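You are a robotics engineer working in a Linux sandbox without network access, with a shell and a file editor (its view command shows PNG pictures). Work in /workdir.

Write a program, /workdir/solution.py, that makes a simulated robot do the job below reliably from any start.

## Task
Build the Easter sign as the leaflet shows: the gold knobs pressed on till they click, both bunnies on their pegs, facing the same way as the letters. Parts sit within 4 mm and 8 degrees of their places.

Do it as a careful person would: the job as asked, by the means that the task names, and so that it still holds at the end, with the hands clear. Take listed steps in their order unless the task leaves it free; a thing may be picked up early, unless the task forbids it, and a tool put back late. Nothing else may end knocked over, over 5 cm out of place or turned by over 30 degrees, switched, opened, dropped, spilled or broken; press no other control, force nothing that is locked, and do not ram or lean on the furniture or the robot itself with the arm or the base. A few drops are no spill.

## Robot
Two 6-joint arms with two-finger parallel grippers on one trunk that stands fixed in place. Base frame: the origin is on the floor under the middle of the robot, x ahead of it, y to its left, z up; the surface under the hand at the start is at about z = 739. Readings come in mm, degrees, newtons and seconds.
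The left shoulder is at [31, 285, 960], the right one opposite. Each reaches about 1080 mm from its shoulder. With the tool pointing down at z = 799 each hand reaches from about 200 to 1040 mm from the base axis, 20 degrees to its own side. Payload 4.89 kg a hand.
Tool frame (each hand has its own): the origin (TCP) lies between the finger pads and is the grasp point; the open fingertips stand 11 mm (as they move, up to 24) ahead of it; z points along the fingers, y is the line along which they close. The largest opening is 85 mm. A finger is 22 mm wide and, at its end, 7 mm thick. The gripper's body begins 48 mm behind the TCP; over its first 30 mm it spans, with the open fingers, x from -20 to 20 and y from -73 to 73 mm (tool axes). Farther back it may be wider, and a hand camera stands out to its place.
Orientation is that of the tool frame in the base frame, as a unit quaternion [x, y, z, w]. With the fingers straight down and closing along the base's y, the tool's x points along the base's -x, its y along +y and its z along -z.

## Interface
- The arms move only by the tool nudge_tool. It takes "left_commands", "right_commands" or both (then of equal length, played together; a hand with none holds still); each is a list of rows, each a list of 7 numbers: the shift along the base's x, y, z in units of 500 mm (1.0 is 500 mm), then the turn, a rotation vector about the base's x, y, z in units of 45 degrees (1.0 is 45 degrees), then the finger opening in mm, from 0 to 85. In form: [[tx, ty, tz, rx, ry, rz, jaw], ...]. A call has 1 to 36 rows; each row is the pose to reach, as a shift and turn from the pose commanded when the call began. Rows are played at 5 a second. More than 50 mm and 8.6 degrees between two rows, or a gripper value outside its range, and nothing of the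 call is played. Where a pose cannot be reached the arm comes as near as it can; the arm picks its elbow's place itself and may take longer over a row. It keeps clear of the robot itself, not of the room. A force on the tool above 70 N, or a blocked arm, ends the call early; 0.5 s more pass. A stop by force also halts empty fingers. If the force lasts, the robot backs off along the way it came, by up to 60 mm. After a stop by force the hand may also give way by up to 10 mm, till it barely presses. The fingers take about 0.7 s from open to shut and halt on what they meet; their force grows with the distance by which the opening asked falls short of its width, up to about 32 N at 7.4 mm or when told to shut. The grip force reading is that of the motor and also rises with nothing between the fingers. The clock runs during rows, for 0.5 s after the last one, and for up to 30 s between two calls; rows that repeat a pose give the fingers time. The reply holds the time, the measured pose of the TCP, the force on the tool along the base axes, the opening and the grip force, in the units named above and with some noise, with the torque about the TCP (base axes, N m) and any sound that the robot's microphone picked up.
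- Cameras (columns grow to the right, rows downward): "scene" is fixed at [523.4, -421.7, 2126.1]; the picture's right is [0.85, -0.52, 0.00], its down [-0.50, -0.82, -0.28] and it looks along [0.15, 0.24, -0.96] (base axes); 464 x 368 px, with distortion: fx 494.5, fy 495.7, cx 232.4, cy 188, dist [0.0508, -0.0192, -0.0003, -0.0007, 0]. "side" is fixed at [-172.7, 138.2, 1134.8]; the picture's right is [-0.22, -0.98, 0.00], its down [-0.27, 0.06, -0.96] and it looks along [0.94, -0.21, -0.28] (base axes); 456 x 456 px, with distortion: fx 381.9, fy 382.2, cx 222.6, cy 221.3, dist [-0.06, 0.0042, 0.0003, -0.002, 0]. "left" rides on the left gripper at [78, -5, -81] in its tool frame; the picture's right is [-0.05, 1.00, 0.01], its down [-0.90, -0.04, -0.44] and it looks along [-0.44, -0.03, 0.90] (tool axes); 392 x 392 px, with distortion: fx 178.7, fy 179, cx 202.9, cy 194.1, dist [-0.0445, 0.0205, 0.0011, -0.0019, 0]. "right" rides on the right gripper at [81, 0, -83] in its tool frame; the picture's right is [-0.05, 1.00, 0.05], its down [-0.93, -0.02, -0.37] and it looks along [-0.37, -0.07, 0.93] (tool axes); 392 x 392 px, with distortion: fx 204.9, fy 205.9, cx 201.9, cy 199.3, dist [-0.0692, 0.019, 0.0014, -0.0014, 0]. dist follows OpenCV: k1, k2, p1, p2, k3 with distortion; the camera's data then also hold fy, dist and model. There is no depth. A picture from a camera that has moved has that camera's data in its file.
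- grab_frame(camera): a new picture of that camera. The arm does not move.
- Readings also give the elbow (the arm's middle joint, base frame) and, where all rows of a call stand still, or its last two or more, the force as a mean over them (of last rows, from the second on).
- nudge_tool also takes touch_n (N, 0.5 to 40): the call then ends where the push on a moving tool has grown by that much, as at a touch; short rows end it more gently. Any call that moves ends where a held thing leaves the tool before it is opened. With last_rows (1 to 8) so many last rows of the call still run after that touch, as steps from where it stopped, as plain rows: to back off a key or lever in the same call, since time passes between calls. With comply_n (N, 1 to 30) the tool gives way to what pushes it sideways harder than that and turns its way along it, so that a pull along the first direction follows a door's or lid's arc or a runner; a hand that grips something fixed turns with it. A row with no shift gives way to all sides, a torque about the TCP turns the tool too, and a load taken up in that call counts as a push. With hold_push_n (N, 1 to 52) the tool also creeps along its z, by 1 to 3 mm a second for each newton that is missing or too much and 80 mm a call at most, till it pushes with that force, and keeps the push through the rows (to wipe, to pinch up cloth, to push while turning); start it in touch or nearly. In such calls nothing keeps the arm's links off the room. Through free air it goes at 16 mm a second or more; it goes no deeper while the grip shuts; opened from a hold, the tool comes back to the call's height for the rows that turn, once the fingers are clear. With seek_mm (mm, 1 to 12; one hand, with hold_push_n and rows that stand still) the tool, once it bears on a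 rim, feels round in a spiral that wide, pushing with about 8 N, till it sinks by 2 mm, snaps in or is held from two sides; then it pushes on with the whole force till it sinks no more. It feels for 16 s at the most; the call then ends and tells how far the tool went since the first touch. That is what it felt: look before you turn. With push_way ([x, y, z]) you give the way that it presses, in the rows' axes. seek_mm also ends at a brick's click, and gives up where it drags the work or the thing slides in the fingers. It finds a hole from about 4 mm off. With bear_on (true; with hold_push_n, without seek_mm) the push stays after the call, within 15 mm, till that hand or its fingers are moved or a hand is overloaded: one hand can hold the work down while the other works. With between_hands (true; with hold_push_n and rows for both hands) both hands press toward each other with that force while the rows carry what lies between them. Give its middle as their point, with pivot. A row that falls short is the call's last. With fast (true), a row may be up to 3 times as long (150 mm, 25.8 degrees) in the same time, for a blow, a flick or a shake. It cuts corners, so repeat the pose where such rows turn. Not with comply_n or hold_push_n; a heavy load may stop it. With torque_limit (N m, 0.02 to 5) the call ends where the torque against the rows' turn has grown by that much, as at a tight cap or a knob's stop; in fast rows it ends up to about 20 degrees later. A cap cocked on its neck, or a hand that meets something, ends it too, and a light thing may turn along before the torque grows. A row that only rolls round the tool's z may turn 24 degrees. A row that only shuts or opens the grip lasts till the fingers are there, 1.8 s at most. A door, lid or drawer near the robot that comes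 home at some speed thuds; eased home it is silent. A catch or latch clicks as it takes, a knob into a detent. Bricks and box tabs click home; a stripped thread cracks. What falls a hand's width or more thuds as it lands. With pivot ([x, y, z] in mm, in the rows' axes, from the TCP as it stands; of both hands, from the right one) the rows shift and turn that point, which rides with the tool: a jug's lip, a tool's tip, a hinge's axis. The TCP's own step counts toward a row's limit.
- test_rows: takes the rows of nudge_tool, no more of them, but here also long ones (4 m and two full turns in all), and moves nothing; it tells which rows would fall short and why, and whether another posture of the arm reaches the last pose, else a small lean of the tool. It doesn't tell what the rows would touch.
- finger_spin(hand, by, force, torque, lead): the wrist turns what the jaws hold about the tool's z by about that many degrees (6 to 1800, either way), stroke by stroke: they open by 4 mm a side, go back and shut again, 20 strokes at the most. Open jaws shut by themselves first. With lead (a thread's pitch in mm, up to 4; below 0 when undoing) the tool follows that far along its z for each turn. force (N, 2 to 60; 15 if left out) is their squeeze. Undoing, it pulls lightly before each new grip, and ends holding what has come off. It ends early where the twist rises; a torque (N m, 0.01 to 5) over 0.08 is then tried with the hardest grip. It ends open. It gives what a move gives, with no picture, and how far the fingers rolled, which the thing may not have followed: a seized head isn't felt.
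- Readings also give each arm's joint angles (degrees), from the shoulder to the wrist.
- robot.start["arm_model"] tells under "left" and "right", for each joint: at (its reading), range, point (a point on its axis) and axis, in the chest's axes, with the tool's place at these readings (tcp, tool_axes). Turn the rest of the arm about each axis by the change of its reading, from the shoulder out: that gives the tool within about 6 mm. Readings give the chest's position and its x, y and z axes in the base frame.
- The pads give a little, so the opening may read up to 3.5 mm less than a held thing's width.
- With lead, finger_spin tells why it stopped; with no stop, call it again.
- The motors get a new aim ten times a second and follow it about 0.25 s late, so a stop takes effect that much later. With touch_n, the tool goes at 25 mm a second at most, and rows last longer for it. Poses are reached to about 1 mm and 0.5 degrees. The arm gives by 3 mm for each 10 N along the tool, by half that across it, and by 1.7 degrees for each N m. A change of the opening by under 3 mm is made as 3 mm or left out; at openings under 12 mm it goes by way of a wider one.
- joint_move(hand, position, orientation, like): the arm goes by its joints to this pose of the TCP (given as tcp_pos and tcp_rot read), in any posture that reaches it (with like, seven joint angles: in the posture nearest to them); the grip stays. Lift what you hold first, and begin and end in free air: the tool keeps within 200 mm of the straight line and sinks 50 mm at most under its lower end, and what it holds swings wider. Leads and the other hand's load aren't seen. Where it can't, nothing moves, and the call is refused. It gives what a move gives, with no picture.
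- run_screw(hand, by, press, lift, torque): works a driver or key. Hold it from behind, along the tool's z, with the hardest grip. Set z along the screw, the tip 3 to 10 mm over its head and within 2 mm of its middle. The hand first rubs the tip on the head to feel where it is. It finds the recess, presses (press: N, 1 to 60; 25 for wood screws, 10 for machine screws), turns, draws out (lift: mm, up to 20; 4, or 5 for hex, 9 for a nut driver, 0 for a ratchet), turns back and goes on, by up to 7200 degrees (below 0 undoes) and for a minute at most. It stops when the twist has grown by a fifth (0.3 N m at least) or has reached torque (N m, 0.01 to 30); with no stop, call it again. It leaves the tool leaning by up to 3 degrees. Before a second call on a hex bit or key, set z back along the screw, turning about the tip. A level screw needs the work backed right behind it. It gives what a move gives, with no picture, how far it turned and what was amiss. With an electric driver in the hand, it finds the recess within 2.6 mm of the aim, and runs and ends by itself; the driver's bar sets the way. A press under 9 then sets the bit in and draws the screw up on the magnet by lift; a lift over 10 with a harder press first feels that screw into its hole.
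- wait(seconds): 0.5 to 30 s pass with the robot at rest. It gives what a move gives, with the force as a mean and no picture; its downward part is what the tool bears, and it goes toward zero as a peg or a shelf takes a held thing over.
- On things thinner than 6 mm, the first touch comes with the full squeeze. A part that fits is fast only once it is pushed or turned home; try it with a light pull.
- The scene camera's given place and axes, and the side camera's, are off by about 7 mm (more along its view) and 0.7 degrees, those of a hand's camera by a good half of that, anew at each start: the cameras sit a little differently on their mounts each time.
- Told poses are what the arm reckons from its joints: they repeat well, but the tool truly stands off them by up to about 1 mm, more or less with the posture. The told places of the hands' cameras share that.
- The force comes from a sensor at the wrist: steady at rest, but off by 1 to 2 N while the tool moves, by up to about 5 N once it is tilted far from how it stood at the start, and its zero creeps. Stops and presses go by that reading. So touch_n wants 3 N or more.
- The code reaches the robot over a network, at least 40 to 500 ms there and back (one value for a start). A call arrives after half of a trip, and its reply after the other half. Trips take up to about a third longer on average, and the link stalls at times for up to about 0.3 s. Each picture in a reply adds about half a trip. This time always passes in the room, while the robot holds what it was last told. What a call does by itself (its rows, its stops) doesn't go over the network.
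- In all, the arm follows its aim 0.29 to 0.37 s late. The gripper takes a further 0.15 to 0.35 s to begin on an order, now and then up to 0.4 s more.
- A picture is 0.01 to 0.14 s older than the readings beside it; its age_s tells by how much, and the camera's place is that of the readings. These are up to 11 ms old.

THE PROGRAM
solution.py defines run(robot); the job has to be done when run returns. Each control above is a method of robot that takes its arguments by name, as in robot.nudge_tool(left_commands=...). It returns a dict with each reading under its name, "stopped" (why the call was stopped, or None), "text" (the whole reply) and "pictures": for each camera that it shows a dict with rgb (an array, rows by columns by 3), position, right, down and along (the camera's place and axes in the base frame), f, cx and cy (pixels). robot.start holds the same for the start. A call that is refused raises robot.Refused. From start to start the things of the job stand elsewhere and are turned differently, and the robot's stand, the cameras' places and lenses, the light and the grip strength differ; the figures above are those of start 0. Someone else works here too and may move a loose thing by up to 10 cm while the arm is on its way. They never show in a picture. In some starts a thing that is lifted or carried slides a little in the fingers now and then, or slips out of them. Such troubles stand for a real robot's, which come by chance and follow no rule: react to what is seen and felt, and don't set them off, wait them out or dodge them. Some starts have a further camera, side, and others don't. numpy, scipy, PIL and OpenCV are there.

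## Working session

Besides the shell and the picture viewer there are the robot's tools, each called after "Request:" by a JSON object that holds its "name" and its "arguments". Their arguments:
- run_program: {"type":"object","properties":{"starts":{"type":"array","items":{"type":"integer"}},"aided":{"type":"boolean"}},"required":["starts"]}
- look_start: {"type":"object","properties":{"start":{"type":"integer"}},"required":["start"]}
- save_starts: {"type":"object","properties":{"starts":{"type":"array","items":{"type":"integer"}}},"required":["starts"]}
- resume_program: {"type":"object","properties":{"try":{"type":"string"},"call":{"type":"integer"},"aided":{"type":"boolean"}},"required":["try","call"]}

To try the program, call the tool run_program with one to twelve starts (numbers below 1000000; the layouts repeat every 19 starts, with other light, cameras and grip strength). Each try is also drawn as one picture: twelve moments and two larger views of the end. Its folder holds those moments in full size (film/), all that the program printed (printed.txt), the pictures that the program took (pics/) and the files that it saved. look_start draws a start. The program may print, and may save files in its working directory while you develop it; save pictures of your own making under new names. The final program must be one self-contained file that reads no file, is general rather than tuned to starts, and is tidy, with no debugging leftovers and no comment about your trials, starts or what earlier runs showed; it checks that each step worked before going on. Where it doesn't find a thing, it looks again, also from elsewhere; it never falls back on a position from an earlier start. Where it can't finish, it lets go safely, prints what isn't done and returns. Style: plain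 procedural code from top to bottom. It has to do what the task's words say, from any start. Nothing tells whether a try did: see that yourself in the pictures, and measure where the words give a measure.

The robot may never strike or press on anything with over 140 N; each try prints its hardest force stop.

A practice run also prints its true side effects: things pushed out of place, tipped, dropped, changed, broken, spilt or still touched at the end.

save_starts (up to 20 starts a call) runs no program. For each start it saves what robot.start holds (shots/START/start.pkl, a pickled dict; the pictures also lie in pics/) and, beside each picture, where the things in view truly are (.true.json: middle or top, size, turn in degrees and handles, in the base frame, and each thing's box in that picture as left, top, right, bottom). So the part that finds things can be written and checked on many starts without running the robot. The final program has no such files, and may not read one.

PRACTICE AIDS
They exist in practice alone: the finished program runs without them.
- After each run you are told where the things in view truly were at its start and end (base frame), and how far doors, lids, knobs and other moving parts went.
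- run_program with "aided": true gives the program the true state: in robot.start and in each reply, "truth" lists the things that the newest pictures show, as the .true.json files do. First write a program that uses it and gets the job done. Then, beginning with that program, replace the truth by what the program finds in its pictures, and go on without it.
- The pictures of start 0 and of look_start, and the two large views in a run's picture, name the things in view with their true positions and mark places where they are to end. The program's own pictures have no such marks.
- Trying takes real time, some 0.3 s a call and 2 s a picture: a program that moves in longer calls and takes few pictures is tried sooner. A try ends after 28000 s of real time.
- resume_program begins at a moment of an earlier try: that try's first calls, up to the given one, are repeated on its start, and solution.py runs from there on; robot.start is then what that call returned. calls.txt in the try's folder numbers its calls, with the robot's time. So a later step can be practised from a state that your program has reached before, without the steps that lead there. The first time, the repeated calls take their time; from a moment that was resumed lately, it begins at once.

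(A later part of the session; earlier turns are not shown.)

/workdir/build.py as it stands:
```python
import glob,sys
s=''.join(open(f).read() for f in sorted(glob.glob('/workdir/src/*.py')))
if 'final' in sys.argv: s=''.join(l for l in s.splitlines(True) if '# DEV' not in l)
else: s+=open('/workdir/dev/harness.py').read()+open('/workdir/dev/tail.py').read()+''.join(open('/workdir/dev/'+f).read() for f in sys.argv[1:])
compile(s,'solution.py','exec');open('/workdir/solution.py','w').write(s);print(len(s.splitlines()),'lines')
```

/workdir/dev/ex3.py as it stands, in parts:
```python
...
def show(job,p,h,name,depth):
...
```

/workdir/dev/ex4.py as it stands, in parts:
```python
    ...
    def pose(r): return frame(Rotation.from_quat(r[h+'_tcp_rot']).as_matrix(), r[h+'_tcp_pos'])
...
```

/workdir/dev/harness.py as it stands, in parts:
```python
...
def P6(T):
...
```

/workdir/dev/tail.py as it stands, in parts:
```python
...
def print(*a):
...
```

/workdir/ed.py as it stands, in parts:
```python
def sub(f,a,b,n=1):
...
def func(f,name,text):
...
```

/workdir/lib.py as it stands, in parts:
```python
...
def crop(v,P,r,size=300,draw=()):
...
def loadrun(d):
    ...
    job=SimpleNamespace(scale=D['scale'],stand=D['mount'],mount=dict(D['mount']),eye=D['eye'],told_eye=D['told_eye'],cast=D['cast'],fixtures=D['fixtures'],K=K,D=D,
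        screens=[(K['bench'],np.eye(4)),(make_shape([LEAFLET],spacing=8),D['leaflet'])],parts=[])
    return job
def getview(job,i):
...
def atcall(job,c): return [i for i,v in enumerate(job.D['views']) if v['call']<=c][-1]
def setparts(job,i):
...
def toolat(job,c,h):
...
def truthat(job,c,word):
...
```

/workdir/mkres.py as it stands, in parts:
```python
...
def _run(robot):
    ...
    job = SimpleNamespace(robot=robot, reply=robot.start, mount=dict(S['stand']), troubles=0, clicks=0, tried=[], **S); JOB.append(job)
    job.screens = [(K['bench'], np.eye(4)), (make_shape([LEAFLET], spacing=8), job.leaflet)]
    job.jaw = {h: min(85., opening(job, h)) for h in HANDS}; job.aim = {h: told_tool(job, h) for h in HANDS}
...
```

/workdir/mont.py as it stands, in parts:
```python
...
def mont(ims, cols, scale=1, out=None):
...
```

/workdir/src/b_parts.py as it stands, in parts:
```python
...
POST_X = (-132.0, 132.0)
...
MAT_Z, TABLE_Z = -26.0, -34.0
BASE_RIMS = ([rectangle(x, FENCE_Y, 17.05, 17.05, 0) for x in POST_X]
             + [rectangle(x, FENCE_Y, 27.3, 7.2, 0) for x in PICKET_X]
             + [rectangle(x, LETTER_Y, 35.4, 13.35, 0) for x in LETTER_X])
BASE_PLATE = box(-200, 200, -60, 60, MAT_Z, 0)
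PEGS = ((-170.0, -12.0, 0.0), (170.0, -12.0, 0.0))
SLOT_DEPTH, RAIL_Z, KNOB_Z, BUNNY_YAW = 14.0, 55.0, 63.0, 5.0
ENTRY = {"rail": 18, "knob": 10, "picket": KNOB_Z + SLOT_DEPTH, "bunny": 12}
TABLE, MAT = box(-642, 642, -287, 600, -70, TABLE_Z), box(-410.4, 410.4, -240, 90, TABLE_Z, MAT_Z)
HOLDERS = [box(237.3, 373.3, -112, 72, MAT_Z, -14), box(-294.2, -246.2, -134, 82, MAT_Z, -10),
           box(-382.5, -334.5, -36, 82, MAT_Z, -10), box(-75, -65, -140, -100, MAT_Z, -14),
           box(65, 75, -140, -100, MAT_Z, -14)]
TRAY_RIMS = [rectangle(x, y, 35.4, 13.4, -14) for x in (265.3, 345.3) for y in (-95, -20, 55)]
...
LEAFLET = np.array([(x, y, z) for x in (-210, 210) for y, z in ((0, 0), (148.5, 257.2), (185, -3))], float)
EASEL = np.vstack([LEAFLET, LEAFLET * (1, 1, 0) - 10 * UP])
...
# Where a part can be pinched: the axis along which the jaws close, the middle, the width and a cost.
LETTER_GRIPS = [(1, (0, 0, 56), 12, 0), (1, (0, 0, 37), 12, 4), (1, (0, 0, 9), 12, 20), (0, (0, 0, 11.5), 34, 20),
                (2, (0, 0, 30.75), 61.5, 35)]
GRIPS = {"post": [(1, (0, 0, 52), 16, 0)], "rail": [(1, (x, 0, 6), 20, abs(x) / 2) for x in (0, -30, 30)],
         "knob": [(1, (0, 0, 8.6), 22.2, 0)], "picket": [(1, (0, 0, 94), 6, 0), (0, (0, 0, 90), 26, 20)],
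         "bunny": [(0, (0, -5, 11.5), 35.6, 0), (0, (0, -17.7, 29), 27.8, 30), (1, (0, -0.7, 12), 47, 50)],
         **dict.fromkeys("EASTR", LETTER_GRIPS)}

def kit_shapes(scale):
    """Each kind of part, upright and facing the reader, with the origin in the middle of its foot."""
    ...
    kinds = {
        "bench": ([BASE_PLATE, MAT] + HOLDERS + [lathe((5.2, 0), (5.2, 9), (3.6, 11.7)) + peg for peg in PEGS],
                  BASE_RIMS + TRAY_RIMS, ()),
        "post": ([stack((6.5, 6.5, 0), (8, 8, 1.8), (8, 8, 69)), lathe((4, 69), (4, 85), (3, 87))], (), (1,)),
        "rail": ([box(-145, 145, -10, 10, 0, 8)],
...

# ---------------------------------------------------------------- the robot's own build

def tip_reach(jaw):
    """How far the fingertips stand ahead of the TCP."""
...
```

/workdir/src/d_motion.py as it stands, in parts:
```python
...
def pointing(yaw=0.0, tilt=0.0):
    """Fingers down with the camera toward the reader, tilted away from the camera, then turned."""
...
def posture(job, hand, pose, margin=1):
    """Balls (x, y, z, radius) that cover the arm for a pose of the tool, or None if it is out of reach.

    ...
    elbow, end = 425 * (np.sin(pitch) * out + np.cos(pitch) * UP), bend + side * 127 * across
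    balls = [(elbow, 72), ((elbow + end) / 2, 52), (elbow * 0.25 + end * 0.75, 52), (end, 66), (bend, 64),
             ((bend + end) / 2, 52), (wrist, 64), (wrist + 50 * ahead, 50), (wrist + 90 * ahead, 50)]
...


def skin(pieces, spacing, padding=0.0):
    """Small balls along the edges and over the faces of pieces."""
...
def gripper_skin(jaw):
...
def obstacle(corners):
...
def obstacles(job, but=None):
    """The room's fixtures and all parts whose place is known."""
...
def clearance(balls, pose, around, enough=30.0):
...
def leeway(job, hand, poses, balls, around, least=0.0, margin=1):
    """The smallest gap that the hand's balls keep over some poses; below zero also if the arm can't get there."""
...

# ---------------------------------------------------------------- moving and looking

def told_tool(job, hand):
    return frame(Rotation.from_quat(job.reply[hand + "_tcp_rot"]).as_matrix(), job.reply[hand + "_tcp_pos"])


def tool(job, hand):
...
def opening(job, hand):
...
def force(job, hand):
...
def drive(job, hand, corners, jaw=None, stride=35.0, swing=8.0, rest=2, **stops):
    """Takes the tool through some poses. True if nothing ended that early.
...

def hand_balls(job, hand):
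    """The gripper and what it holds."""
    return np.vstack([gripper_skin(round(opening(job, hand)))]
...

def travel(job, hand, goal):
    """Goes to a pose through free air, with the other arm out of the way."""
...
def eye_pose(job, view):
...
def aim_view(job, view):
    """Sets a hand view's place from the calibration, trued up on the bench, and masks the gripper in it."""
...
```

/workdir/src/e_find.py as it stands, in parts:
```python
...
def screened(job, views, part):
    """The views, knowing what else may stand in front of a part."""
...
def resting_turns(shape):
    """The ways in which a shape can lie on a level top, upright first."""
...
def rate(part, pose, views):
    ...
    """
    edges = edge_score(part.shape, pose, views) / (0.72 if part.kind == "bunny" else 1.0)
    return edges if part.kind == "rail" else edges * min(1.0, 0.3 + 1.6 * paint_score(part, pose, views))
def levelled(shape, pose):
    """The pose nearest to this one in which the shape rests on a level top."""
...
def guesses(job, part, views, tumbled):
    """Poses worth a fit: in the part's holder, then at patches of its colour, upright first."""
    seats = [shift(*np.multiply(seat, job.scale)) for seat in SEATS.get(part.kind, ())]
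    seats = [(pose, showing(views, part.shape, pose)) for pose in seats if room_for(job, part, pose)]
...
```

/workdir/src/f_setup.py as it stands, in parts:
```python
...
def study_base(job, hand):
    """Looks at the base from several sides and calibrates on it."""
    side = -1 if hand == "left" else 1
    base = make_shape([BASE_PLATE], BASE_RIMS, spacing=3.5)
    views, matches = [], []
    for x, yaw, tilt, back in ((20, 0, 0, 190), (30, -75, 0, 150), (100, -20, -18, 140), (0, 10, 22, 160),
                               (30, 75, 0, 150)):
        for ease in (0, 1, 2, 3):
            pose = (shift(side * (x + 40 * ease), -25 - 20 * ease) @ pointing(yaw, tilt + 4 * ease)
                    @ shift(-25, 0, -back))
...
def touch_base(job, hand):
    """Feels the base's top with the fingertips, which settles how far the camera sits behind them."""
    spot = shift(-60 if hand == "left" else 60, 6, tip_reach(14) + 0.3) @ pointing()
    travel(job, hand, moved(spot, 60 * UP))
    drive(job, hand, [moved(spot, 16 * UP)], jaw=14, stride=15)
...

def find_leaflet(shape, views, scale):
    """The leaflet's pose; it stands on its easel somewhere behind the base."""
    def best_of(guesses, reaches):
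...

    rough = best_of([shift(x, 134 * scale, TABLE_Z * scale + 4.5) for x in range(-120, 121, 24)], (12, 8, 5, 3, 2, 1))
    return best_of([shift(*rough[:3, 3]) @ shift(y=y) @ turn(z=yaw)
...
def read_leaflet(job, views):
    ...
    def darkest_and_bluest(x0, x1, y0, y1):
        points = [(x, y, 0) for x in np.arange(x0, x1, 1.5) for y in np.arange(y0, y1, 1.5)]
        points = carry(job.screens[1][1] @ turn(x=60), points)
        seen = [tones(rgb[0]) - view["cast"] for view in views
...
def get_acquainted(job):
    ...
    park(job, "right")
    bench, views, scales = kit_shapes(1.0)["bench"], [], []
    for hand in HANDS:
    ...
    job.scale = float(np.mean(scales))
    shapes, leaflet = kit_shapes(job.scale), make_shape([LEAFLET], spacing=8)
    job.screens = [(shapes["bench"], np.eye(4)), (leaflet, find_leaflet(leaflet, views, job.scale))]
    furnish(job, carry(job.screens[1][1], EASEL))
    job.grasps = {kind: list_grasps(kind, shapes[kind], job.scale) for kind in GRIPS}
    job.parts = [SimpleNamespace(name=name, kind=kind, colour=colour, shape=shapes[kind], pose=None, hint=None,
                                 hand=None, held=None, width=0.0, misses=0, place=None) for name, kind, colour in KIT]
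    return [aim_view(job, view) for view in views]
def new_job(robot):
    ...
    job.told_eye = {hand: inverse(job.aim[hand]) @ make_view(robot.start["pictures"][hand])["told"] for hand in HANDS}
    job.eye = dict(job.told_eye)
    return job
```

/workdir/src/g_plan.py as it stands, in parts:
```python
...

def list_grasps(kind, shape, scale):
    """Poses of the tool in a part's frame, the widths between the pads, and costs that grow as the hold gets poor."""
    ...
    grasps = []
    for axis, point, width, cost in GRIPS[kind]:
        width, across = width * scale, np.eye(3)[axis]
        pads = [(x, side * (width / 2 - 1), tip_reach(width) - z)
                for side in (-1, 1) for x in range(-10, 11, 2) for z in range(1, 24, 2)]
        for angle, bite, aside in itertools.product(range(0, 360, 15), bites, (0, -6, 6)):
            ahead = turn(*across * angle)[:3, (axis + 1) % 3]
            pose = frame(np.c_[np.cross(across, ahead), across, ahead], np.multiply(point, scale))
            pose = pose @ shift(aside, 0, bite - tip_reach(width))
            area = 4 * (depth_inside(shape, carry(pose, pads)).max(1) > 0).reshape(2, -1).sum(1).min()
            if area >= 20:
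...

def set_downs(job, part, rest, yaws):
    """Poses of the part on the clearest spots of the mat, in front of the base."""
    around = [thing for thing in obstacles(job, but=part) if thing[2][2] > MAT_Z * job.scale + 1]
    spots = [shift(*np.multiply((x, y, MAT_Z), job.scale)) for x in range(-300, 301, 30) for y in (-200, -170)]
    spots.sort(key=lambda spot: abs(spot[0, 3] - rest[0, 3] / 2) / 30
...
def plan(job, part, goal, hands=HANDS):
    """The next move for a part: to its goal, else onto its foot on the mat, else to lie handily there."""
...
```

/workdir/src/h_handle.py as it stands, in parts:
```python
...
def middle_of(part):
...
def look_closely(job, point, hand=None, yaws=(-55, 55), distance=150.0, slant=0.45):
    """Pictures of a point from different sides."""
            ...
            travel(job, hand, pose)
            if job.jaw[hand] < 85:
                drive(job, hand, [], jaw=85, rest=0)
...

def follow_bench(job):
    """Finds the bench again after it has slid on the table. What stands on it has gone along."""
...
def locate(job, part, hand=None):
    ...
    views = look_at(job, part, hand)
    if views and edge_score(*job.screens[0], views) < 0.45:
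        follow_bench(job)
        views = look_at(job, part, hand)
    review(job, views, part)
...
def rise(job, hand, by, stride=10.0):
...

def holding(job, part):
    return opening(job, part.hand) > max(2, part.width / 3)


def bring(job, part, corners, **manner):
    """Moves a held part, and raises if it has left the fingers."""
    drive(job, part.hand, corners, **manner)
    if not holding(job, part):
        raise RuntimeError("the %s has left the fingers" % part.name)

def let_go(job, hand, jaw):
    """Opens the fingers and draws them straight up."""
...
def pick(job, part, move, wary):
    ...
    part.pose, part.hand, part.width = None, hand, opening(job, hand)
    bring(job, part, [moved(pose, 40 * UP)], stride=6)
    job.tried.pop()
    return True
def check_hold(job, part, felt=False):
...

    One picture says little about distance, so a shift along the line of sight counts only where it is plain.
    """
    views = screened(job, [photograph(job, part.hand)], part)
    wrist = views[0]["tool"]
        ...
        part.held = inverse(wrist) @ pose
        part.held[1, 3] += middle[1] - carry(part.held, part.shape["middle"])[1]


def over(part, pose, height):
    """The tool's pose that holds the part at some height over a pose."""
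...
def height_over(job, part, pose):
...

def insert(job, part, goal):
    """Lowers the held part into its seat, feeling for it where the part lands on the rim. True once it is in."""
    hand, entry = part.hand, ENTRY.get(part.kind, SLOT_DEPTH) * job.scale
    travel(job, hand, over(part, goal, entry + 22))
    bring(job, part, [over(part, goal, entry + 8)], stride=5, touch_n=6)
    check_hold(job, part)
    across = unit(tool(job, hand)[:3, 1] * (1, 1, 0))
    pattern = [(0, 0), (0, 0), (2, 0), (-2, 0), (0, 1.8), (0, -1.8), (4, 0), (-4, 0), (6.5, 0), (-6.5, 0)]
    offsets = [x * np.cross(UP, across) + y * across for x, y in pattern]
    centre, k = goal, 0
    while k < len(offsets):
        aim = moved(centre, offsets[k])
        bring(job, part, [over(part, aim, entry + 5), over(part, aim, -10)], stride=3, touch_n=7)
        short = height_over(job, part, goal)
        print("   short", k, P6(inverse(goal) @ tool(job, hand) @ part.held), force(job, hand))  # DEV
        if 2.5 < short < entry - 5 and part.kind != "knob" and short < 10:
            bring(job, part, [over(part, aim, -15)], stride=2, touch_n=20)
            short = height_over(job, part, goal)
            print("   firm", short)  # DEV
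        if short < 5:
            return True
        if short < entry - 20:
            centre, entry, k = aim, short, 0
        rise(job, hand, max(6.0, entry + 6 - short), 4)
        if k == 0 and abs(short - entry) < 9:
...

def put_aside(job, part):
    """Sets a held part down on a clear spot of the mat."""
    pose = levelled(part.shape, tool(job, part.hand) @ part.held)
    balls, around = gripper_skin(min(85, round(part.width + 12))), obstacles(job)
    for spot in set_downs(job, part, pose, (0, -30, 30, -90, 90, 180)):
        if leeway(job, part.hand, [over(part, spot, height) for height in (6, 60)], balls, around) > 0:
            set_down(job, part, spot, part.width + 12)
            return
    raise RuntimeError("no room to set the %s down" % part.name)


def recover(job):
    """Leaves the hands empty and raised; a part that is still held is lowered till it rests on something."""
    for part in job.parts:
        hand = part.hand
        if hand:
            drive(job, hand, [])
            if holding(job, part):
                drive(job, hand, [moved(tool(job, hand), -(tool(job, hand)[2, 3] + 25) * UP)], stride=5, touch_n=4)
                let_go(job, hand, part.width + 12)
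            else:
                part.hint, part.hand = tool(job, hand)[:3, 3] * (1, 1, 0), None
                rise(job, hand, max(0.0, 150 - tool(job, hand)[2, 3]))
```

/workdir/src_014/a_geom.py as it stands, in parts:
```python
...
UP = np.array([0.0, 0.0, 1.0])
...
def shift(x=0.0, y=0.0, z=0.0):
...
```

View /workdir/v/a.png

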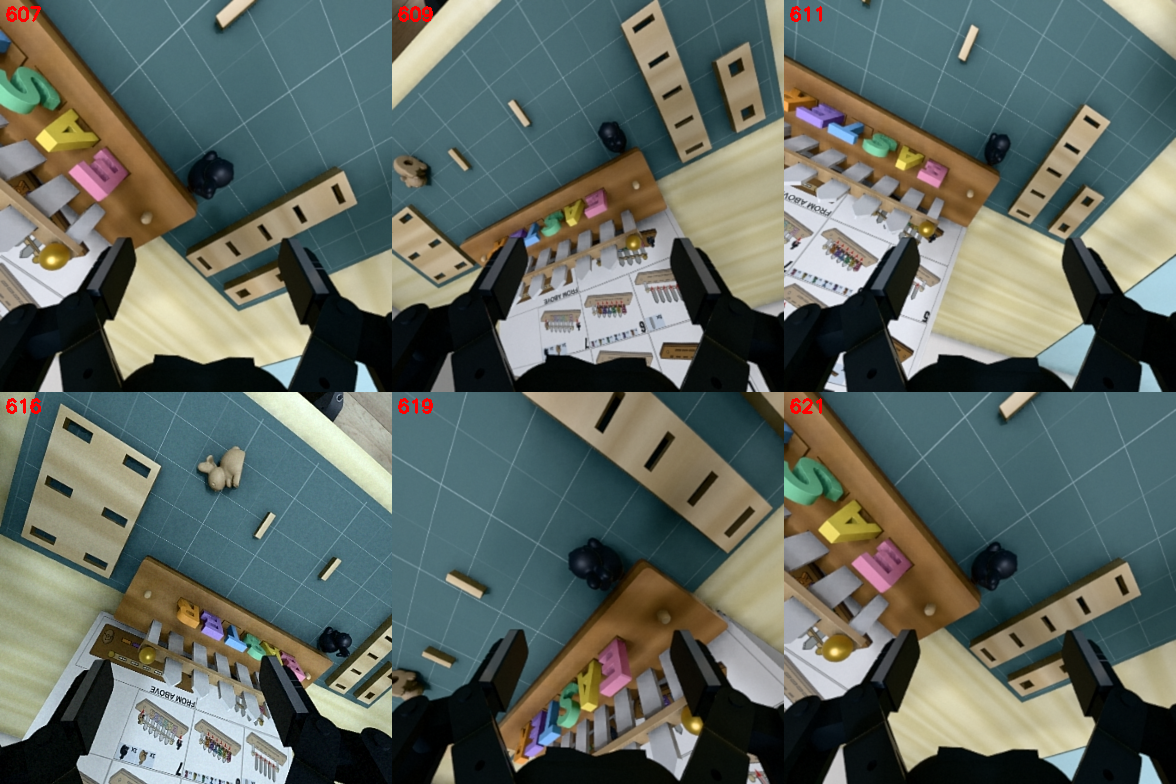

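```bash
cd /workdir && export OMP_NUM_THREADS=1 OPENBLAS_NUM_THREADS=1 && rm -f v/a.png && cat > t21.py <<'E'
from lib import *
job=loadrun('016_start50');n=len(job.D['views']);setparts(job,n-1);p=[p for p in job.parts if p.name=='beige bunny'][0]
print(P6(p.pose),lean(p.pose),middle_of(p),truthat(job,540,'beige'),p.pose[2,:3])
mont([crop(getview(job,k),middle_of(p),60,340,[(p.shape,p.pose)]) for k in (n-2,n-1,atcall(job,490))],3,1,'v/a.png')
job=loadrun('016_start54')
for c in (683,685,868): print(P6(toolat(job,c,'right')[0]),[l for l in job.D['texts'][c][2].split('\n') if 'right_joint' in l or 'right_elbow' in l]);T=toolat(job,c,'right')[0];print(posture(job,'right',T,0)[:5].round().tolist())
print(P6(job.stand['right']))
E
python3 t21.py
```

```text
[221.76 -45.92  -3.6   24.9  -42.86 -68.18] 48.323793798920114 [201.78 -37.17  13.14] [([202.5, -36.7, 13.4], 37, 48)] [0.68 0.31 0.66]
[ 460.7  -119.1   188.28  179.93   -0.13  -30.14] ['right_joint angles: [-8.8, 6.2, 0.0, 110.9, 117.0, 90.1, -75.3]', 'right_elbow: [106.9, -420.0, 1382.9]']
[[470.0, -587.0, 609.0, 72.0], [513.0, -418.0, 520.0, 52.0], [535.0, -333.0, 475.0, 52.0], [556.0, -249.0, 430.0, 66.0], [434.0, -215.0, 430.0, 64.0]]
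[459.74  19.85 188.52 179.58  -0.45 -30.14] ['right_joint angles: [-5.3, 24.2, 0.0, 87.2, 110.9, 90.3, -71.8]', 'right_elbow: [233.9, -429.0, 1348.0]']
[[494.0, -460.0, 574.0, 72.0], [528.0, -281.0, 503.0, 52.0], [545.0, -191.0, 467.0, 52.0], [563.0, -102.0, 431.0, 66.0], [438.0, -76.0, 431.0, 64.0]]
[459.22  32.69 189.32 179.64  -0.35 -30.14] ['right_joint angles: [-5.0, 25.8, 0.0, 84.7, 110.1, 90.2, -71.5]', 'right_elbow: [245.2, -429.0, 1342.9]']
[[495.0, -450.0, 569.0, 72.0], [529.0, -269.0, 501.0, 52.0], [546.0, -179.0, 466.0, 52.0], [563.0, -89.0, 432.0, 66.0], [438.0, -63.0, 432.0, 64.0]]
[  34.26 -642.69 -773.26   -0.02    0.02   83.37]
```

View /workdir/v/a.png

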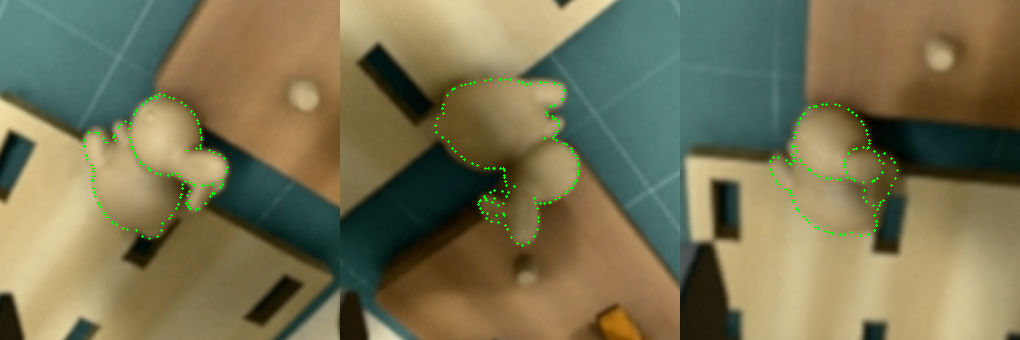

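```bash
cd /workdir && rm -f v/a.png; ls runs/016_start54/film | head -20 | tr '\n' ' '; ls runs/016_start54/pics | head -8 | tr '\n' ' '; ls shots | tr '\n' ' '; python3 mont.py v/a.png 2 1 $(ls shots/16/pics/*scene.png shots/16/pics/*side.png shots/35/pics/*side.png 2>/dev/null | head -2)
```

```text
00_0s.png 01_52s.png 02_107s.png 03_225s.png 04_364s.png 05_567s.png 06_787s.png 07_971s.png 08_1199s.png 09_1646s.png 10_2038s.png 11_2520s.png 000_left.json 000_left.png 000_right.json 000_right.png 000_scene.json 000_scene.png 000_side.json 000_side.png 0 1 10 11 12 13 14 15 16 17 18 19 2 20 21 22 23 24 25 26 27 28 29 3 30 31 32 33 34 35 36 37 38 4 5 6 7 8 9 
```

View /workdir/v/a.png

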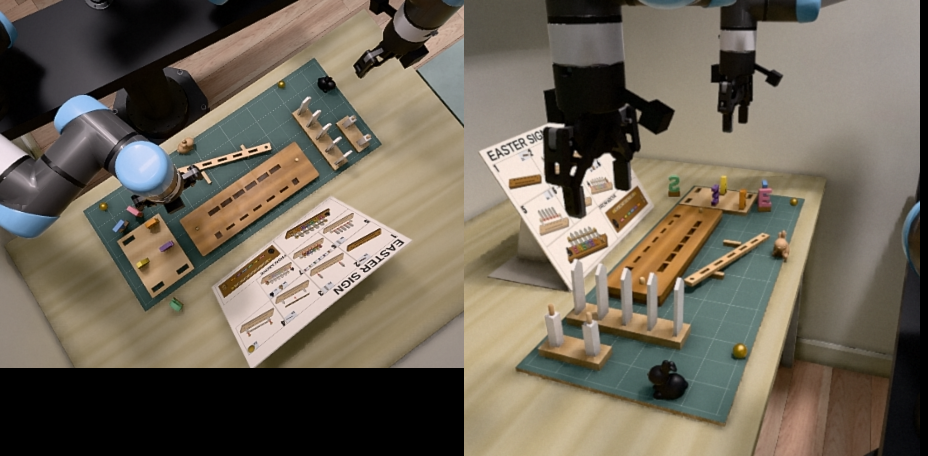

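```bash
cd /workdir && export OMP_NUM_THREADS=1 OPENBLAS_NUM_THREADS=1 && cat > t21.py <<'E'
from lib import *
import os
for d in sorted(glob.glob('runs/01[46]*/views.pkl')):
    job=loadrun(d.split('/')[1]);m=[]
    for c,t in enumerate(job.D['texts']):
        if t[0]=='nudge_tool':
            b=posture(job,'right',toolat(job,c,'right')[0],-1)
            if b is not None: m.append(b[3,0])
    print(d.split('/')[1],round(job.scale,3),round(max(m)),round(645*job.scale-max(m)),end='; ')
E
python3 t21.py; cat t11.py
```

```text
014_start0 0.933 430 172; 014_start11 0.967 503 120; 014_start15 0.931 502 98; 014_start2 0.946 527 83; 014_start3 0.931 517 84; 014_start5 0.996 503 139; 014_start6 0.993 514 127; 014_start8 0.951 498 115; 016_start45 0.972 512 115; 016_start48 0.948 343 268; 016_start50 0.927 523 75; 016_start54 0.985 563 73; 016_start56 0.996 503 140; from lib import *
def goals(job):
    s=job.scale;G=[('post',x,FENCE_Y,-16) for x in POST_X]+[('rail',0,FENCE_Y,53)]+[('knob',x,FENCE_Y,61) for x in POST_X]+[('picket',x,FENCE_Y,-16) for x in PICKET_X]
    G+=[(n,x,LETTER_Y,-16) for n,x in zip(['pink E','yellow A','green S','blue T','purple E','orange R'],LETTER_X)]+[('black bunny',*PEGS[0]),('beige bunny',*PEGS[1])]
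    return [(n,shift(x*s,y*s,z*s)) for n,x,y,z in G]
if __name__=='__main__':
  for s in map(int,sys.argv[1:]):
    job=pickle.load(open(f'v/job{s}.pkl','rb'));t=time.time();K=kit_shapes(job.scale)
    job.grasps={k:list_grasps(k,K[k],job.scale) for k in GRIPS};out=['%d %.0fs'%(s,time.time()-t)]
    for n,G in goals(job):
        p=[p for p in job.parts if p.name==n and not p.placed][0];o=n[:4];t=time.time()
        for k in range(4):
            m=plan(job,p,G)
            if m is None: o+=' NONE';break
            o+=' %s%.0f'%(m.hand[0],m.cost)
            if m.cost>25: o+='(w%.0f t%.0f,%.0f j%d,%d)'%(m.width,180-lean(m.start@m.grasp),180-lean(m.end@m.grasp),*m.jaws)
            p.pose=m.end
            if m.final: break
        p.pose=G;p.placed=True;out.append(o+(' %.0fs'%(time.time()-t) if time.time()-t>3 else ''))
    print('|'.join(out))
```

```bash
cd /workdir && cat > e1.py <<'E'
from ed import *
# ---- base and mat are separate loose bodies
sub('b_','''        "bench": ([BASE_PLATE, MAT] + HOLDERS + [lathe((5.2, 0), (5.2, 9), (3.6, 11.7)) + peg for peg in PEGS],
                  BASE_RIMS + TRAY_RIMS, ()),
''','''        "base": ([BASE_PLATE] + [lathe((5.2, 0), (5.2, 9), (3.6, 11.7)) + peg for peg in PEGS], BASE_RIMS, ()),
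        "mat": ([MAT] + HOLDERS, TRAY_RIMS, ()),
''')
sub('b_','''

# ---------------------------------------------------------------- the robot's own build''','''

def bench_shape(shapes, mat_pose):
    """The base together with the mat and its holders."""
    pieces, rims = (shapes["base"][key] + [carry(mat_pose, item) for item in shapes["mat"][key]]
                    for key in ("pieces", "rims"))
    return make_shape(pieces, rims, 4.0)


# ---------------------------------------------------------------- the robot's own build''')
func('f_','furnish','''
def furnish(job, easel=EASEL):
    """Lists what the hands keep clear of, and what may hide a part. A wall stands at the table's right end."""
    job.shapes = kit_shapes(job.scale)
    bench = bench_shape(job.shapes, job.mat)
    room = [carry(job.table, piece * job.scale) for piece in (TABLE, box(645, 900, -1500, 900, -800, 1500))]
    job.fixtures = [obstacle(piece) for piece in room + bench["pieces"] + [carry(job.leaflet, easel)]]
    return [(bench, np.eye(4)), (make_shape([LEAFLET], spacing=8), job.leaflet)]
''')
sub('f_','''Lists what the hands keep clear of, and what may hide a part. A wall stands at the table's right end.''','''Lists what the hands keep clear of, such as the wall at the table's right end. Gives what may hide a part.''')
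sub('f_','kit_shapes(1.0)["bench"]','bench_shape(kit_shapes(1.0), job.mat)')
sub('f_','''    shapes, leaflet = kit_shapes(job.scale), make_shape([LEAFLET], spacing=8)
    job.screens = [(shapes["bench"], np.eye(4)), (leaflet, find_leaflet(leaflet, views, job.scale))]
    furnish(job, carry(job.screens[1][1], EASEL))
    job.grasps = {kind: list_grasps(kind, shapes[kind], job.scale) for kind in GRIPS}
    job.parts = [SimpleNamespace(name=name, kind=kind, colour=colour, shape=shapes[kind], pose=None, hint=None,
''','''    job.leaflet = find_leaflet(views, job.scale)
    job.screens = furnish(job)
    job.grasps = {kind: list_grasps(kind, job.shapes[kind], job.scale) for kind in GRIPS}
    job.parts = [SimpleNamespace(name=name, kind=kind, colour=colour, shape=job.shapes[kind], pose=None, hint=None,
''')
sub('f_','def find_leaflet(shape, views, scale):','def find_leaflet(views, scale):')
sub('f_','''    rough = best_of(''','''    shape = make_shape([LEAFLET], spacing=8)
    rough = best_of(''')
sub('f_','carry(job.screens[1][1] @ turn(x=60), points)','carry(job.leaflet @ turn(x=60), points)')
sub('f_','''    job.eye = dict(job.told_eye)
''','''    job.eye = dict(job.told_eye)
    job.mat = job.table = job.leaflet = np.eye(4)
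''')
sub('f_','''    spot = shift(-60 if hand == "left" else 60, 6, tip_reach(14) + 0.3) @ pointing()
''','''    side = -1 if hand == "left" else 1
    spots = [shift(side * x * job.scale, y * job.scale, tip_reach(14) + 0.3) @ pointing()
             for x, y in ((60, 6), (120, 6), (150, -42), (182, -42))]
    spot = next((spot for spot in spots if posture(job, hand, moved(spot, 60 * UP)) is not None), None)
    if spot is None:
        return
''')
func('c_','edge_score','''
def edge_support(shape, pose, views, slack=0.8):
    """How much of the shape's edges the views bear out, and how much of them they should show."""
    borne, length = 0.0, 0.0
    for view in views:
        edges = match_edges(shape, inverse(view["camera"]) @ pose, view, slack)
        if edges:
            borne += edges["weight"] @ np.exp(-0.5 * (edges["offset"] / slack) ** 2)
            length += edges["span"].sum()
    return borne, length


def edge_score(shape, pose, views):
    borne, length = edge_support(shape, pose, views)
    return borne / (length + 3)
''')
func('h_','follow_bench','''
def has_slid(job, views):
    """Whether the base or the mat has left its place: then the edges that run one way no longer fit."""
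    for (name, pose), axis in itertools.product((("base", np.eye(4)), ("mat", job.mat)), (0, 1)):
        shape = job.shapes[name]
        one_way = dict(shape, length=shape["length"] * (abs(shape["along"][:, axis]) > 0.99))
        borne, length = edge_support(one_way, pose, views, 1.2)
        print("   slid", name, axis, round(borne), round(length)) if borne < 0.55 * length - 3 else 0  # DEV
        if borne < 0.45 * length - 3:
            return True
    return False


def follow_bench(job, hand):
    """Finds the base and the mat again after they have slid. What stands on them has gone along."""
    def found(name, pose):
        starts = [pose @ shift(x, y) for x in (-12, 0, 12) for y in (-12, 0, 12)] + [spot @ pose for spot in spots]
        poses = [fit(job.shapes[name], start, views, [20, 20, 0, 0, 0, 5], (8, 5, 3, 2, 1, 1)) for start in starts]
        return max(poses, key=lambda slide: edge_score(job.shapes[name], slide, views))

    side, spots = -1 if hand == "left" else 1, []
    views = [view for x in (0, 200) for view in look_closely(job, np.array([side * x, -40, 0]), hand, (-40, 40), 300, 0.3)]
    for view in views:
        view.update(camera=eye_pose(job, view), screens=())
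        spots.append(job.stand[hand] @ spot_base(view, inverse(job.stand[hand]), 380, 3, range(-20, 21, 2), [job.scale])[1])
    back, mat = inverse(found("base", np.eye(4))), found("mat", job.mat)
    print("bench", P6(inverse(back)), P6(mat))  # DEV
    for part in job.parts:
        if part.pose is not None and (abs(middle_of(part)[:2]) > BASE_PLATE[-1, :2] * job.scale).any():
            part.pose = back @ mat @ inverse(job.mat) @ part.pose
    job.stand = {name: back @ stand for name, stand in job.stand.items()}
    job.mount, job.mat, job.table, job.leaflet = dict(job.stand), back @ mat, back @ job.table, back @ job.leaflet
    job.screens = furnish(job)
''')
sub('h_','''    if views and edge_score(*job.screens[0], views) < 0.45:
        follow_bench(job)
''','''    if has_slid(job, screened(job, views, None)):
        follow_bench(job, views[0]["hand"])
''')
sub('h_','''            if job.jaw[hand] < 85:''','''            if job.jaw[hand] < 85 and not any(part.hand for part in job.parts):''')
sub('e_','seats = [shift(*np.multiply(seat','seats = [job.mat @ shift(*np.multiply(seat')
sub('g_','spots = [shift(*np.multiply((x, y, MAT_Z), job.scale)) for x','spots = [job.mat @ shift(*np.multiply((x, y, MAT_Z), job.scale))\n             for x')
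sub('d_','(end, 66)','(end, 83)')
# ---- a held part may hang lower
func('d_','hand_balls','''
def hand_balls(job, hand, pose):
    """The gripper and what it holds, which may have slid down between the fingers."""
    loads = [carry(part.held, part.shape["bulk"]) for part in job.parts if part.hand == hand]
    return np.vstack([gripper_skin(round(opening(job, hand)))]
                     + [skin([np.vstack([load, load - DROOP * pose[2, :3]])], 5) for load in loads])
''')
sub('d_','hand_balls(job, hand)\n','hand_balls(job, hand, goal)\n')
sub('d_','''# ---------------------------------------------------------------- moving and looking

''','''# ---------------------------------------------------------------- moving and looking

DROOP, HOVER = 20.0, 24.0


''')
func('h_','holding','''
def holding(job, part):
    return opening(job, part.hand) > part.width - 2.5 and "left the tool" not in (job.reply["stopped"] or "")
''')
sub('h_','if it has left the fingers."""','if it has slipped from its grip."""')
sub('h_','"the %s has left the fingers"','"the %s has slipped"')
sub('h_','''    bring(job, part, [moved(pose, 40 * UP)], stride=6)
''','''    in_fence = part.kind == "picket" and lean(move.start) < 45 and abs(move.start[0, 3]) < POST_X[1]
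    bring(job, part, [moved(pose, (100 if in_fence else 40) * UP)], stride=6)
''')
sub('h_','''        part.held[1, 3] += middle[1] - carry(part.held, part.shape["middle"])[1]
''','''        part.held[1, 3] += middle[1] - carry(part.held, part.shape["middle"])[1]
    views[0]["screens"] = views[0]["screens"] + [(part.shape, wrist @ part.held)]
    return views
''')
sub('h_','''a shift along the line of sight counts only where it is plain.
''','''a shift along the line of sight counts only where it is plain.
    Gives the views.
''')
func('h_','set_down','''
def hover(job, part, pose, height):
    """Carries the held part to some height over a pose and checks the hold. Gives the views from there."""
    travel(job, part.hand, over(part, pose, height))
    if not holding(job, part):
        raise RuntimeError("the %s has slipped" % part.name)
    return check_hold(job, part)


def set_down(job, part, pose, jaw):
    hover(job, part, pose, HOVER)
    bring(job, part, [over(part, pose, DROOP), over(part, pose, -40)], stride=3, touch_n=4)
    let_go(job, part.hand, jaw)
''')
func('h_','insert','''
def insert(job, part, goal):
    """Lowers the held part into its seat, feeling for it where the part lands on the rim. True once it is in."""
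    hand, entry = part.hand, ENTRY.get(part.kind, SLOT_DEPTH) * job.scale
    if has_slid(job, hover(job, part, goal, entry + HOVER)):
        follow_bench(job, hand)
        hover(job, part, goal, entry + HOVER)
    across = unit(tool(job, hand)[:3, 1] * (1, 1, 0))
    for x, y in ((0, 0), (0, 0), (2, 0), (-2, 0), (0, 1.8), (0, -1.8), (4, 0), (-4, 0)):
        aim = moved(goal, x * np.cross(UP, across) + y * across)
        bring(job, part, [over(part, aim, entry + 16), over(part, aim, -10)], stride=3, touch_n=7)
        short = height_over(job, part, goal)
        print("   short", abs(x) + abs(y), P6(inverse(goal) @ tool(job, hand) @ part.held), force(job, hand))  # DEV
        if short < 0.72 * entry:
            if short > 2.5 and part.kind != "knob":
                bring(job, part, [over(part, aim, -15)], stride=2, touch_n=15)
                print("   firm", height_over(job, part, goal))  # DEV
            return True
        bring(job, part, [moved(tool(job, hand), DROOP * UP)], stride=5, rest=0)
        if short < entry + HOVER:
            part.held = moved(part.held, tool(job, hand)[2, :3] * (entry - short))
            check_hold(job, part, felt=True)
    return False
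''')
func('h_','put_aside','''
def put_aside(job, part):
    """Sets a held part down on a clear spot of the mat, right below it if there is one."""
    pose = levelled(part.shape, tool(job, part.hand) @ part.held)
    below = moved(pose, (MAT_Z * job.scale - carry(pose, part.shape["corners"])[:, 2].min()) * UP)
    bare = (clearance(skin([part.shape["bulk"]], 5), below, upstanding(job, part)) > 5
            and (abs(carry(inverse(job.mat), below[:3, 3]) / job.scale - MAT.mean(0)) < (500, 165, 99)).all())
    balls, around = gripper_skin(min(85, round(part.width + 12))), obstacles(job)
    for spot in [below] * bool(bare) + set_downs(job, part, pose, (0, -30, 30, -90, 90, 180)):
        if leeway(job, part.hand, [over(part, spot, height) for height in (6, 60)], balls, around) > 0:
            set_down(job, part, spot, part.width + 12)
            return
    raise RuntimeError("no room to set the %s down" % part.name)
''')
func('h_','recover','''
def recover(job):
    """Leaves the hands empty and raised. A part that has slipped may still hang in the fingers by its top."""
    for part in [part for part in job.parts if part.hand]:
        hand = part.hand
        drive(job, hand, [], rest=4)
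        if opening(job, hand) > 2 and not holding(job, part):
            top = carry(tool(job, hand) @ part.held, part.shape["corners"])[:, 2].max()
            tips = carry(tool(job, hand), tip_reach(part.width) * UP)[2]
            part.held = moved(part.held, tool(job, hand)[2, :3] * min(0, tips + 15 - top))
            part.width = opening(job, hand)
        try:
            if opening(job, hand) > 2:
                put_aside(job, part)
        except (RuntimeError, job.robot.Refused):
            if opening(job, hand) > 2:
                drive(job, hand, [moved(tool(job, hand), -(tool(job, hand)[2, 3] + 25) * UP)], stride=5, touch_n=4)
                let_go(job, hand, part.width + 12)
        if part.hand:
            part.hint, part.hand = tool(job, hand)[:3, 3] * (1, 1, 0), None
            rise(job, hand, max(0.0, 150 - tool(job, hand)[2, 3]))
''')
sub('g_','''def set_downs(job, part, rest, yaws):''','''def upstanding(job, part):
    """The obstacles that rise above the mat, but for a part."""
    return [thing for thing in obstacles(job, but=part) if thing[2][2] > MAT_Z * job.scale + 1]


def set_downs(job, part, rest, yaws):''')
sub('g_','''    around = [thing for thing in obstacles(job, but=part) if thing[2][2] > MAT_Z * job.scale + 1]
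''','''    around = upstanding(job, part)
''')
# ---- grips
sub('b_','[(1, (0, 0, 56), 12, 0), (1, (0, 0, 37), 12, 4),','[(1, (0, 0, 40), 12, 0), (1, (0, 0, 56), 12, 5),')
sub('b_','''"picket": [(1, (0, 0, 94), 6, 0), (0, (0, 0, 90), 26, 20)],
         "bunny": [(0, (0, -5, 11.5), 35.6, 0), (0, (0, -17.7, 29), 27.8, 30), (1, (0, -0.7, 12), 47, 50)],
''','''"bunny": [(0, (0, -5, 11.5), 35.6, 0), (0, (0, -17.7, 29), 27.8, 30)],
         "picket": [(1, (0, 0, 90), 6, 0), (1, (0, 0, 20), 6, 30)] + [(0, (0, 0, z), 26, 20) for z in (90, 55, 20)],
''')
sub('b_','"post": [(1, (0, 0, 52), 16, 0)], "rail"','"post": [(1, (0, 0, 48), 16, 0), (1, (0, 0, 20), 16, 30)],\n         "rail"')
sub('g_','''def list_grasps(kind, shape, scale):''','''def pinches(kind, shape, scale):
    """The direction, middle, width and cost of each way to pinch a part. A bunny may have to be taken any way round."""
    found = [(np.eye(3)[axis], np.multiply(point, scale), width * scale, cost) for axis, point, width, cost in GRIPS[kind]]
    for across in unit(egg((0, 0, 0), 1, count=200))[:100 * (kind == "bunny")]:
        low, high = shape["corners"][np.argsort(shape["corners"] @ across)[[0, -1]]]
        skew = np.linalg.norm(np.cross(high - low, across))
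        if skew < 13:
            found.append((across, (low + high) / 2, (high - low) @ across, 35 + 2 * skew))
    return found


def list_grasps(kind, shape, scale):''')
sub('g_','''    for axis, point, width, cost in GRIPS[kind]:
        width, across = width * scale, np.eye(3)[axis]
''','''    for across, point, width, cost in pinches(kind, shape, scale):
''')
sub('g_','''            ahead = turn(*across * angle)[:3, (axis + 1) % 3]
            pose = frame(np.c_[np.cross(across, ahead), across, ahead], np.multiply(point, scale))
            pose = pose @ shift(aside, 0, bite - tip_reach(width))
''','''            pose = level @ turn(y=angle) @ shift(aside, 0, bite - tip_reach(width))
''')
sub('g_','''        pads = [''','''        level = shift(*point) @ aligning((0, 1, 0), across)
        pads = [''')
# dev tools
sub('./lib.py','''        screens=[(K['bench'],np.eye(4)),(make_shape([LEAFLET],spacing=8),D['leaflet'])],parts=[])
''','''        parts=[],mat=np.eye(4),table=np.eye(4),leaflet=D['leaflet'] if len(D['leaflet']) else np.eye(4),tried=[])
    job.screens=furnish(job)
''')
sub('./mkres.py','''job.screens = [(K['bench'], np.eye(4)), (make_shape([LEAFLET], spacing=8), job.leaflet)]''','job.mat = job.table = np.eye(4); job.screens = furnish(job)')
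E
python3 e1.py && python3 build.py && export OMP_NUM_THREADS=1 OPENBLAS_NUM_THREADS=1 && cat > t20.py <<'E'
from lib import *
import lib,builtins
for d in sys.argv[1:]:
    job=loadrun(d);D=job.D;out=[];near=[]
    lib.print=lambda *a: near.append((v['call'],)+a[1:])
    for i,v in enumerate(D['views']):
        if not v['parts']: continue
        setparts(job,i);w=getview(job,i);aim_view(job,w);w['screens']=w['screens']+job.screens
        if has_slid(job,[w]): out.append(v['call'])
    builtins.print(d,len(out),out[:12],near[:6])
E
(python3 t20.py 014_start3 014_start0 014_start6 016_start56 >o1.txt & python3 t20.py 014_start8 014_start15 014_start5 016_start45 > o2.txt; wait; cat o1.txt o2.txt)
```

```text
1778 lines
014_start3 64 [96, 386, 425, 436, 442, 444, 447, 449, 453, 459, 461, 464] [(96, 'base', 1, 8, 24), (150, 'base', 0, 26, 53), (172, 'base', 1, 7, 19), (386, 'base', 1, 6, 23), (425, 'base', 1, 11, 40), (436, 'base', 0, 7, 64)]
014_start0 2 [180, 365] [(180, 'base', 0, 9, 28), (327, 'base', 0, 19, 41), (365, 'base', 1, 5, 36), (525, 'base', 1, 10, 28), (542, 'base', 1, 23, 49)]
014_start6 2 [161, 391] [(74, 'base', 1, 10, 29), (161, 'base', 0, 6, 23), (244, 'base', 0, 6, 17), (246, 'base', 0, 10, 24), (250, 'base', 0, 15, 35), (391, 'base', 1, 7, 30)]
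016_start56 30 [327, 329, 359, 362, 380, 397, 400, 418, 434, 437, 449, 454] [(291, 'base', 1, 23, 56), (327, 'mat', 1, 26, 72), (329, 'mat', 1, 7, 25), (359, 'base', 1, 4, 39), (362, 'base', 1, 5, 39), (380, 'base', 1, 32, 81)]
014_start8 1 [333] [(77, 'base', 1, 11, 28), (333, 'base', 1, 4, 27), (408, 'base', 1, 13, 35)]
014_start15 2 [460, 522] [(84, 'base', 1, 4, 16), (460, 'base', 0, 20, 73), (522, 'base', 0, 22, 72), (579, 'base', 1, 20, 45)]
014_start5 5 [84, 103, 160, 203, 332] [(84, 'base', 1, 5, 27), (103, 'base', 1, 1, 9), (153, 'base', 0, 3, 12), (155, 'base', 0, 4, 13), (160, 'base', 0, 16, 47), (196, 'base', 0, 13, 31)]
016_start45 4 [85, 107, 196, 431] [(85, 'base', 1, 3, 13), (107, 'base', 1, 3, 16), (196, 'mat', 1, 1, 12), (431, 'base', 1, 10, 44)]
```

```bash
cd /workdir && export OMP_NUM_THREADS=1 OPENBLAS_NUM_THREADS=1 && python3 -c "
from ed import *
sub('h_','if borne < 0.45 * length - 3:','if borne < 0.47 * length - 7:')
sub('h_','if borne < 0.55 * length - 3 else','if borne < 0.47 * length - 7 else')
" && cat > t22.py <<'E'
from lib import *
import lib,builtins
lib.print=builtins.print
job=loadrun('016_start54');setparts(job,atcall(job,609));it=iter([[609],[611]])
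lib.look_closely=lambda *a:[getview(job,atcall(job,c)) for c in next(it)]
t=time.time();follow_bench(job,'left');builtins.print(time.time()-t)
E
python3 t22.py; cat > t23.py <<'E'
# planner on resting and random poses, sign nearly built
from lib import *
import builtins,resource
job=loadrun('014_start0');setparts(job,len(job.D['views'])-1);t=time.time()
job.grasps={k:list_grasps(k,job.K[k],job.scale) for k in GRIPS};builtins.print(time.time()-t,{k:len(g[0]) for k,g in job.grasps.items()},len(pinches('bunny',job.K['bunny'],job.scale)))
rng=np.random.default_rng(1)
for name in sys.argv[1:]:
    p=[p for p in job.parts if name in p.name][0];G=p.pose;R=resting_turns(p.shape);out=[]
    saved=[q.pose for q in job.parts]
    order=['post','rail','knob','picket','E','A','S','T','R','bunny']
    for q in job.parts:
        if order.index(q.kind)>order.index(p.kind) and (order.index(p.kind)<4 or q.kind=='bunny'): q.pose=None
    for k in range(len(R[:8])*2+6):
        T=turn(z=rng.uniform(0,360))@R[k//2] if k<2*len(R[:8]) else frame(Rotation.random(random_state=k).as_matrix(),(0,0,0))
        if k>=2*len(R[:8]) and p.kind in('picket','post','rail'): T=turn(z=rng.uniform(0,360))@turn(x=rng.uniform(65,115)*(p.kind!='rail'))@turn(z=rng.uniform(-20,20))
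        c=carry(T,p.shape['corners']);m=carry(T,p.shape['middle'])
        p.pose=shift(rng.uniform(-200,200)-m[0],-175-m[1],MAT_Z*job.scale-c[:,2].min())@T;o='%.0f:'%lean(T);t=time.time()
        for n in range(5):
            m=plan(job,p,G)
            if m is None: o+='NONE';break
            o+='%.0f>'%m.cost+('' if m.final else '(%.0f)'%lean(m.end));p.pose=m.end
            if m.final: break
        else: o+='LOOP'
        out.append(o+(' %.0fs'%(time.time()-t) if time.time()-t>6 else ''))
    for q,s in zip(job.parts,saved): q.pose=s
    builtins.print(name,' '.join(out))
builtins.print('MB',resource.getrusage(0).ru_maxrss//1024)
E
(timeout 550 python3 t23.py beige knob post > o1.txt 2>&1 & timeout 550 python3 t23.py picket pink yellow blue rail > o2.txt 2>&1; wait; cat o1.txt o2.txt)
```

```text
bench [ 3.37 71.34 -0.    0.    0.   -1.07] [-0.08  0.03  0.    0.    0.    0.07]
1.4367363452911377
6.960038900375366 {'post': 3580, 'rail': 4830, 'knob': 288, 'bunny': 5604, 'picket': 8380, 'E': 8554, 'A': 8112, 'S': 8252, 'T': 8408, 'R': 8354} 29
beige 0:35> 0:25> 105:220>(105)218>(105)218>(105)218>(105)218>(105)LOOP 13s 105:217>(105)217>(105)217>(105)217>(105)217>(105)LOOP 11s 98:219>(98)217>(98)216>(98)216>(98)216>(98)LOOP 10s 98:219>(98)216>(98)216>(98)216>(98)216>(98)LOOP 7s 69:109> 69:112>(0)37> 83:159>(0)37> 83:156>(0)51> 118:110> 118:105> 67:50> 67:72> 129:165>(129)164>(129)164>(129)164>(129)164>(129)LOOP 129:166>(129)165>(129)164>(129)164>(129)164>(129)LOOP 137:186>(90)129>(0)37> 110:220>(98)216>(98)216>(98)216>(98)216>(98)LOOP 8s 169:NONE 60:196>(0)37> 7s 42:57> 9:27>
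knob 0:19> 0:51> 180:248>(90)165>(0)19> 180:239>(90)169>(90)169>(90)169>(90)169>(90)LOOP 163:221>(90)169>(90)169>(90)169>(90)169>(90)LOOP 163:226>(90)152>(0)19> 163:226>(90)152>(0)19> 163:226>(90)152>(0)19> 163:222>(90)164>(0)19> 163:225>(90)152>(0)19> 163:228>(90)154>(0)19> 163:223>(90)166>(0)19> 147:199>(90)154>(0)19> 147:197>(90)154>(0)19> 147:197>(90)154>(0)19> 147:198>(90)154>(0)19> 137:193>(90)164>(0)19> 110:178>(90)164>(0)19> 169:231>(90)169>(90)169>(90)169>(90)169>(90)LOOP 60:119>(0)19> 42:101>(0)51> 9:21>
post 0:33> 0:34> 90:68> 90:68> 90:68> 90:68> 90:71> 90:67> 90:68> 90:69> 97:82> 87:76> 82:51> 77:47> 103:79> 86:76>
MB 202
6.974373817443848 {'post': 3580, 'rail': 4830, 'knob': 288, 'bunny': 5604, 'picket': 8380, 'E': 8554, 'A': 8112, 'S': 8252, 'T': 8408, 'R': 8354} 29
picket 0:29> 0:28> 90:145> 90:136> 90:134> 90:141> 90:92> 90:60> 90:65> 90:62> 79:120> 101:130> 113:154> 104:155> 91:132> 108:143>
pink 0:18> 0:32> 90:176>(0)33> 90:175>(0)33> 90:174>(0)33> 90:176>(0)19> 92:122>(0)31> 92:119>(0)20> 91:61> 91:79> 180:269>(90)178>(0)17> 180:251>(90)178>(0)17> 52:NONE 133:208>(180)248>(90)173>(0)16> 166:251>(90)174>(0)15> 83:112> 7s 137:219>(90)176>(0)33> 110:156>(0)15>
yellow 0:13> 0:27> 90:161>(0)29> 90:161>(0)13> 90:161>(0)13> 90:160>(0)13> 103:119> 103:127> 103:136>(0)13> 103:118> 180:243>(90)162>(0)13> 180:251>(90)160>(0)15> 52:NONE 133:209>(180)247>(90)160>(0)15> 166:256>(90)160>(0)15> 83:82> 137:217>(90)161>(0)15> 110:154>(0)14>
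blue 0:27> 0:26> 90:177>(0)26> 90:176>(0)26> 90:174>(0)22> 90:177>(0)26> 90:117>(0)26> 12s 90:77> 90:123>(0)20> 7s 90:122>(0)26> 8s 180:245>(90)174>(0)27> 180:246>(90)174>(0)27> 52:NONE 133:208>(180)244>(90)174>(0)27> 166:244>(90)174>(0)28> 83:108> 16s 137:221>(90)176>(0)22> 110:154>(0)22> 9s
rail 0:35> 0:35> 180:NONE 180:NONE 90:NONE 90:NONE 90:NONE 90:NONE 0:36> 0:29> 0:35> 0:29> 0:36> 0:30>
MB 202
```

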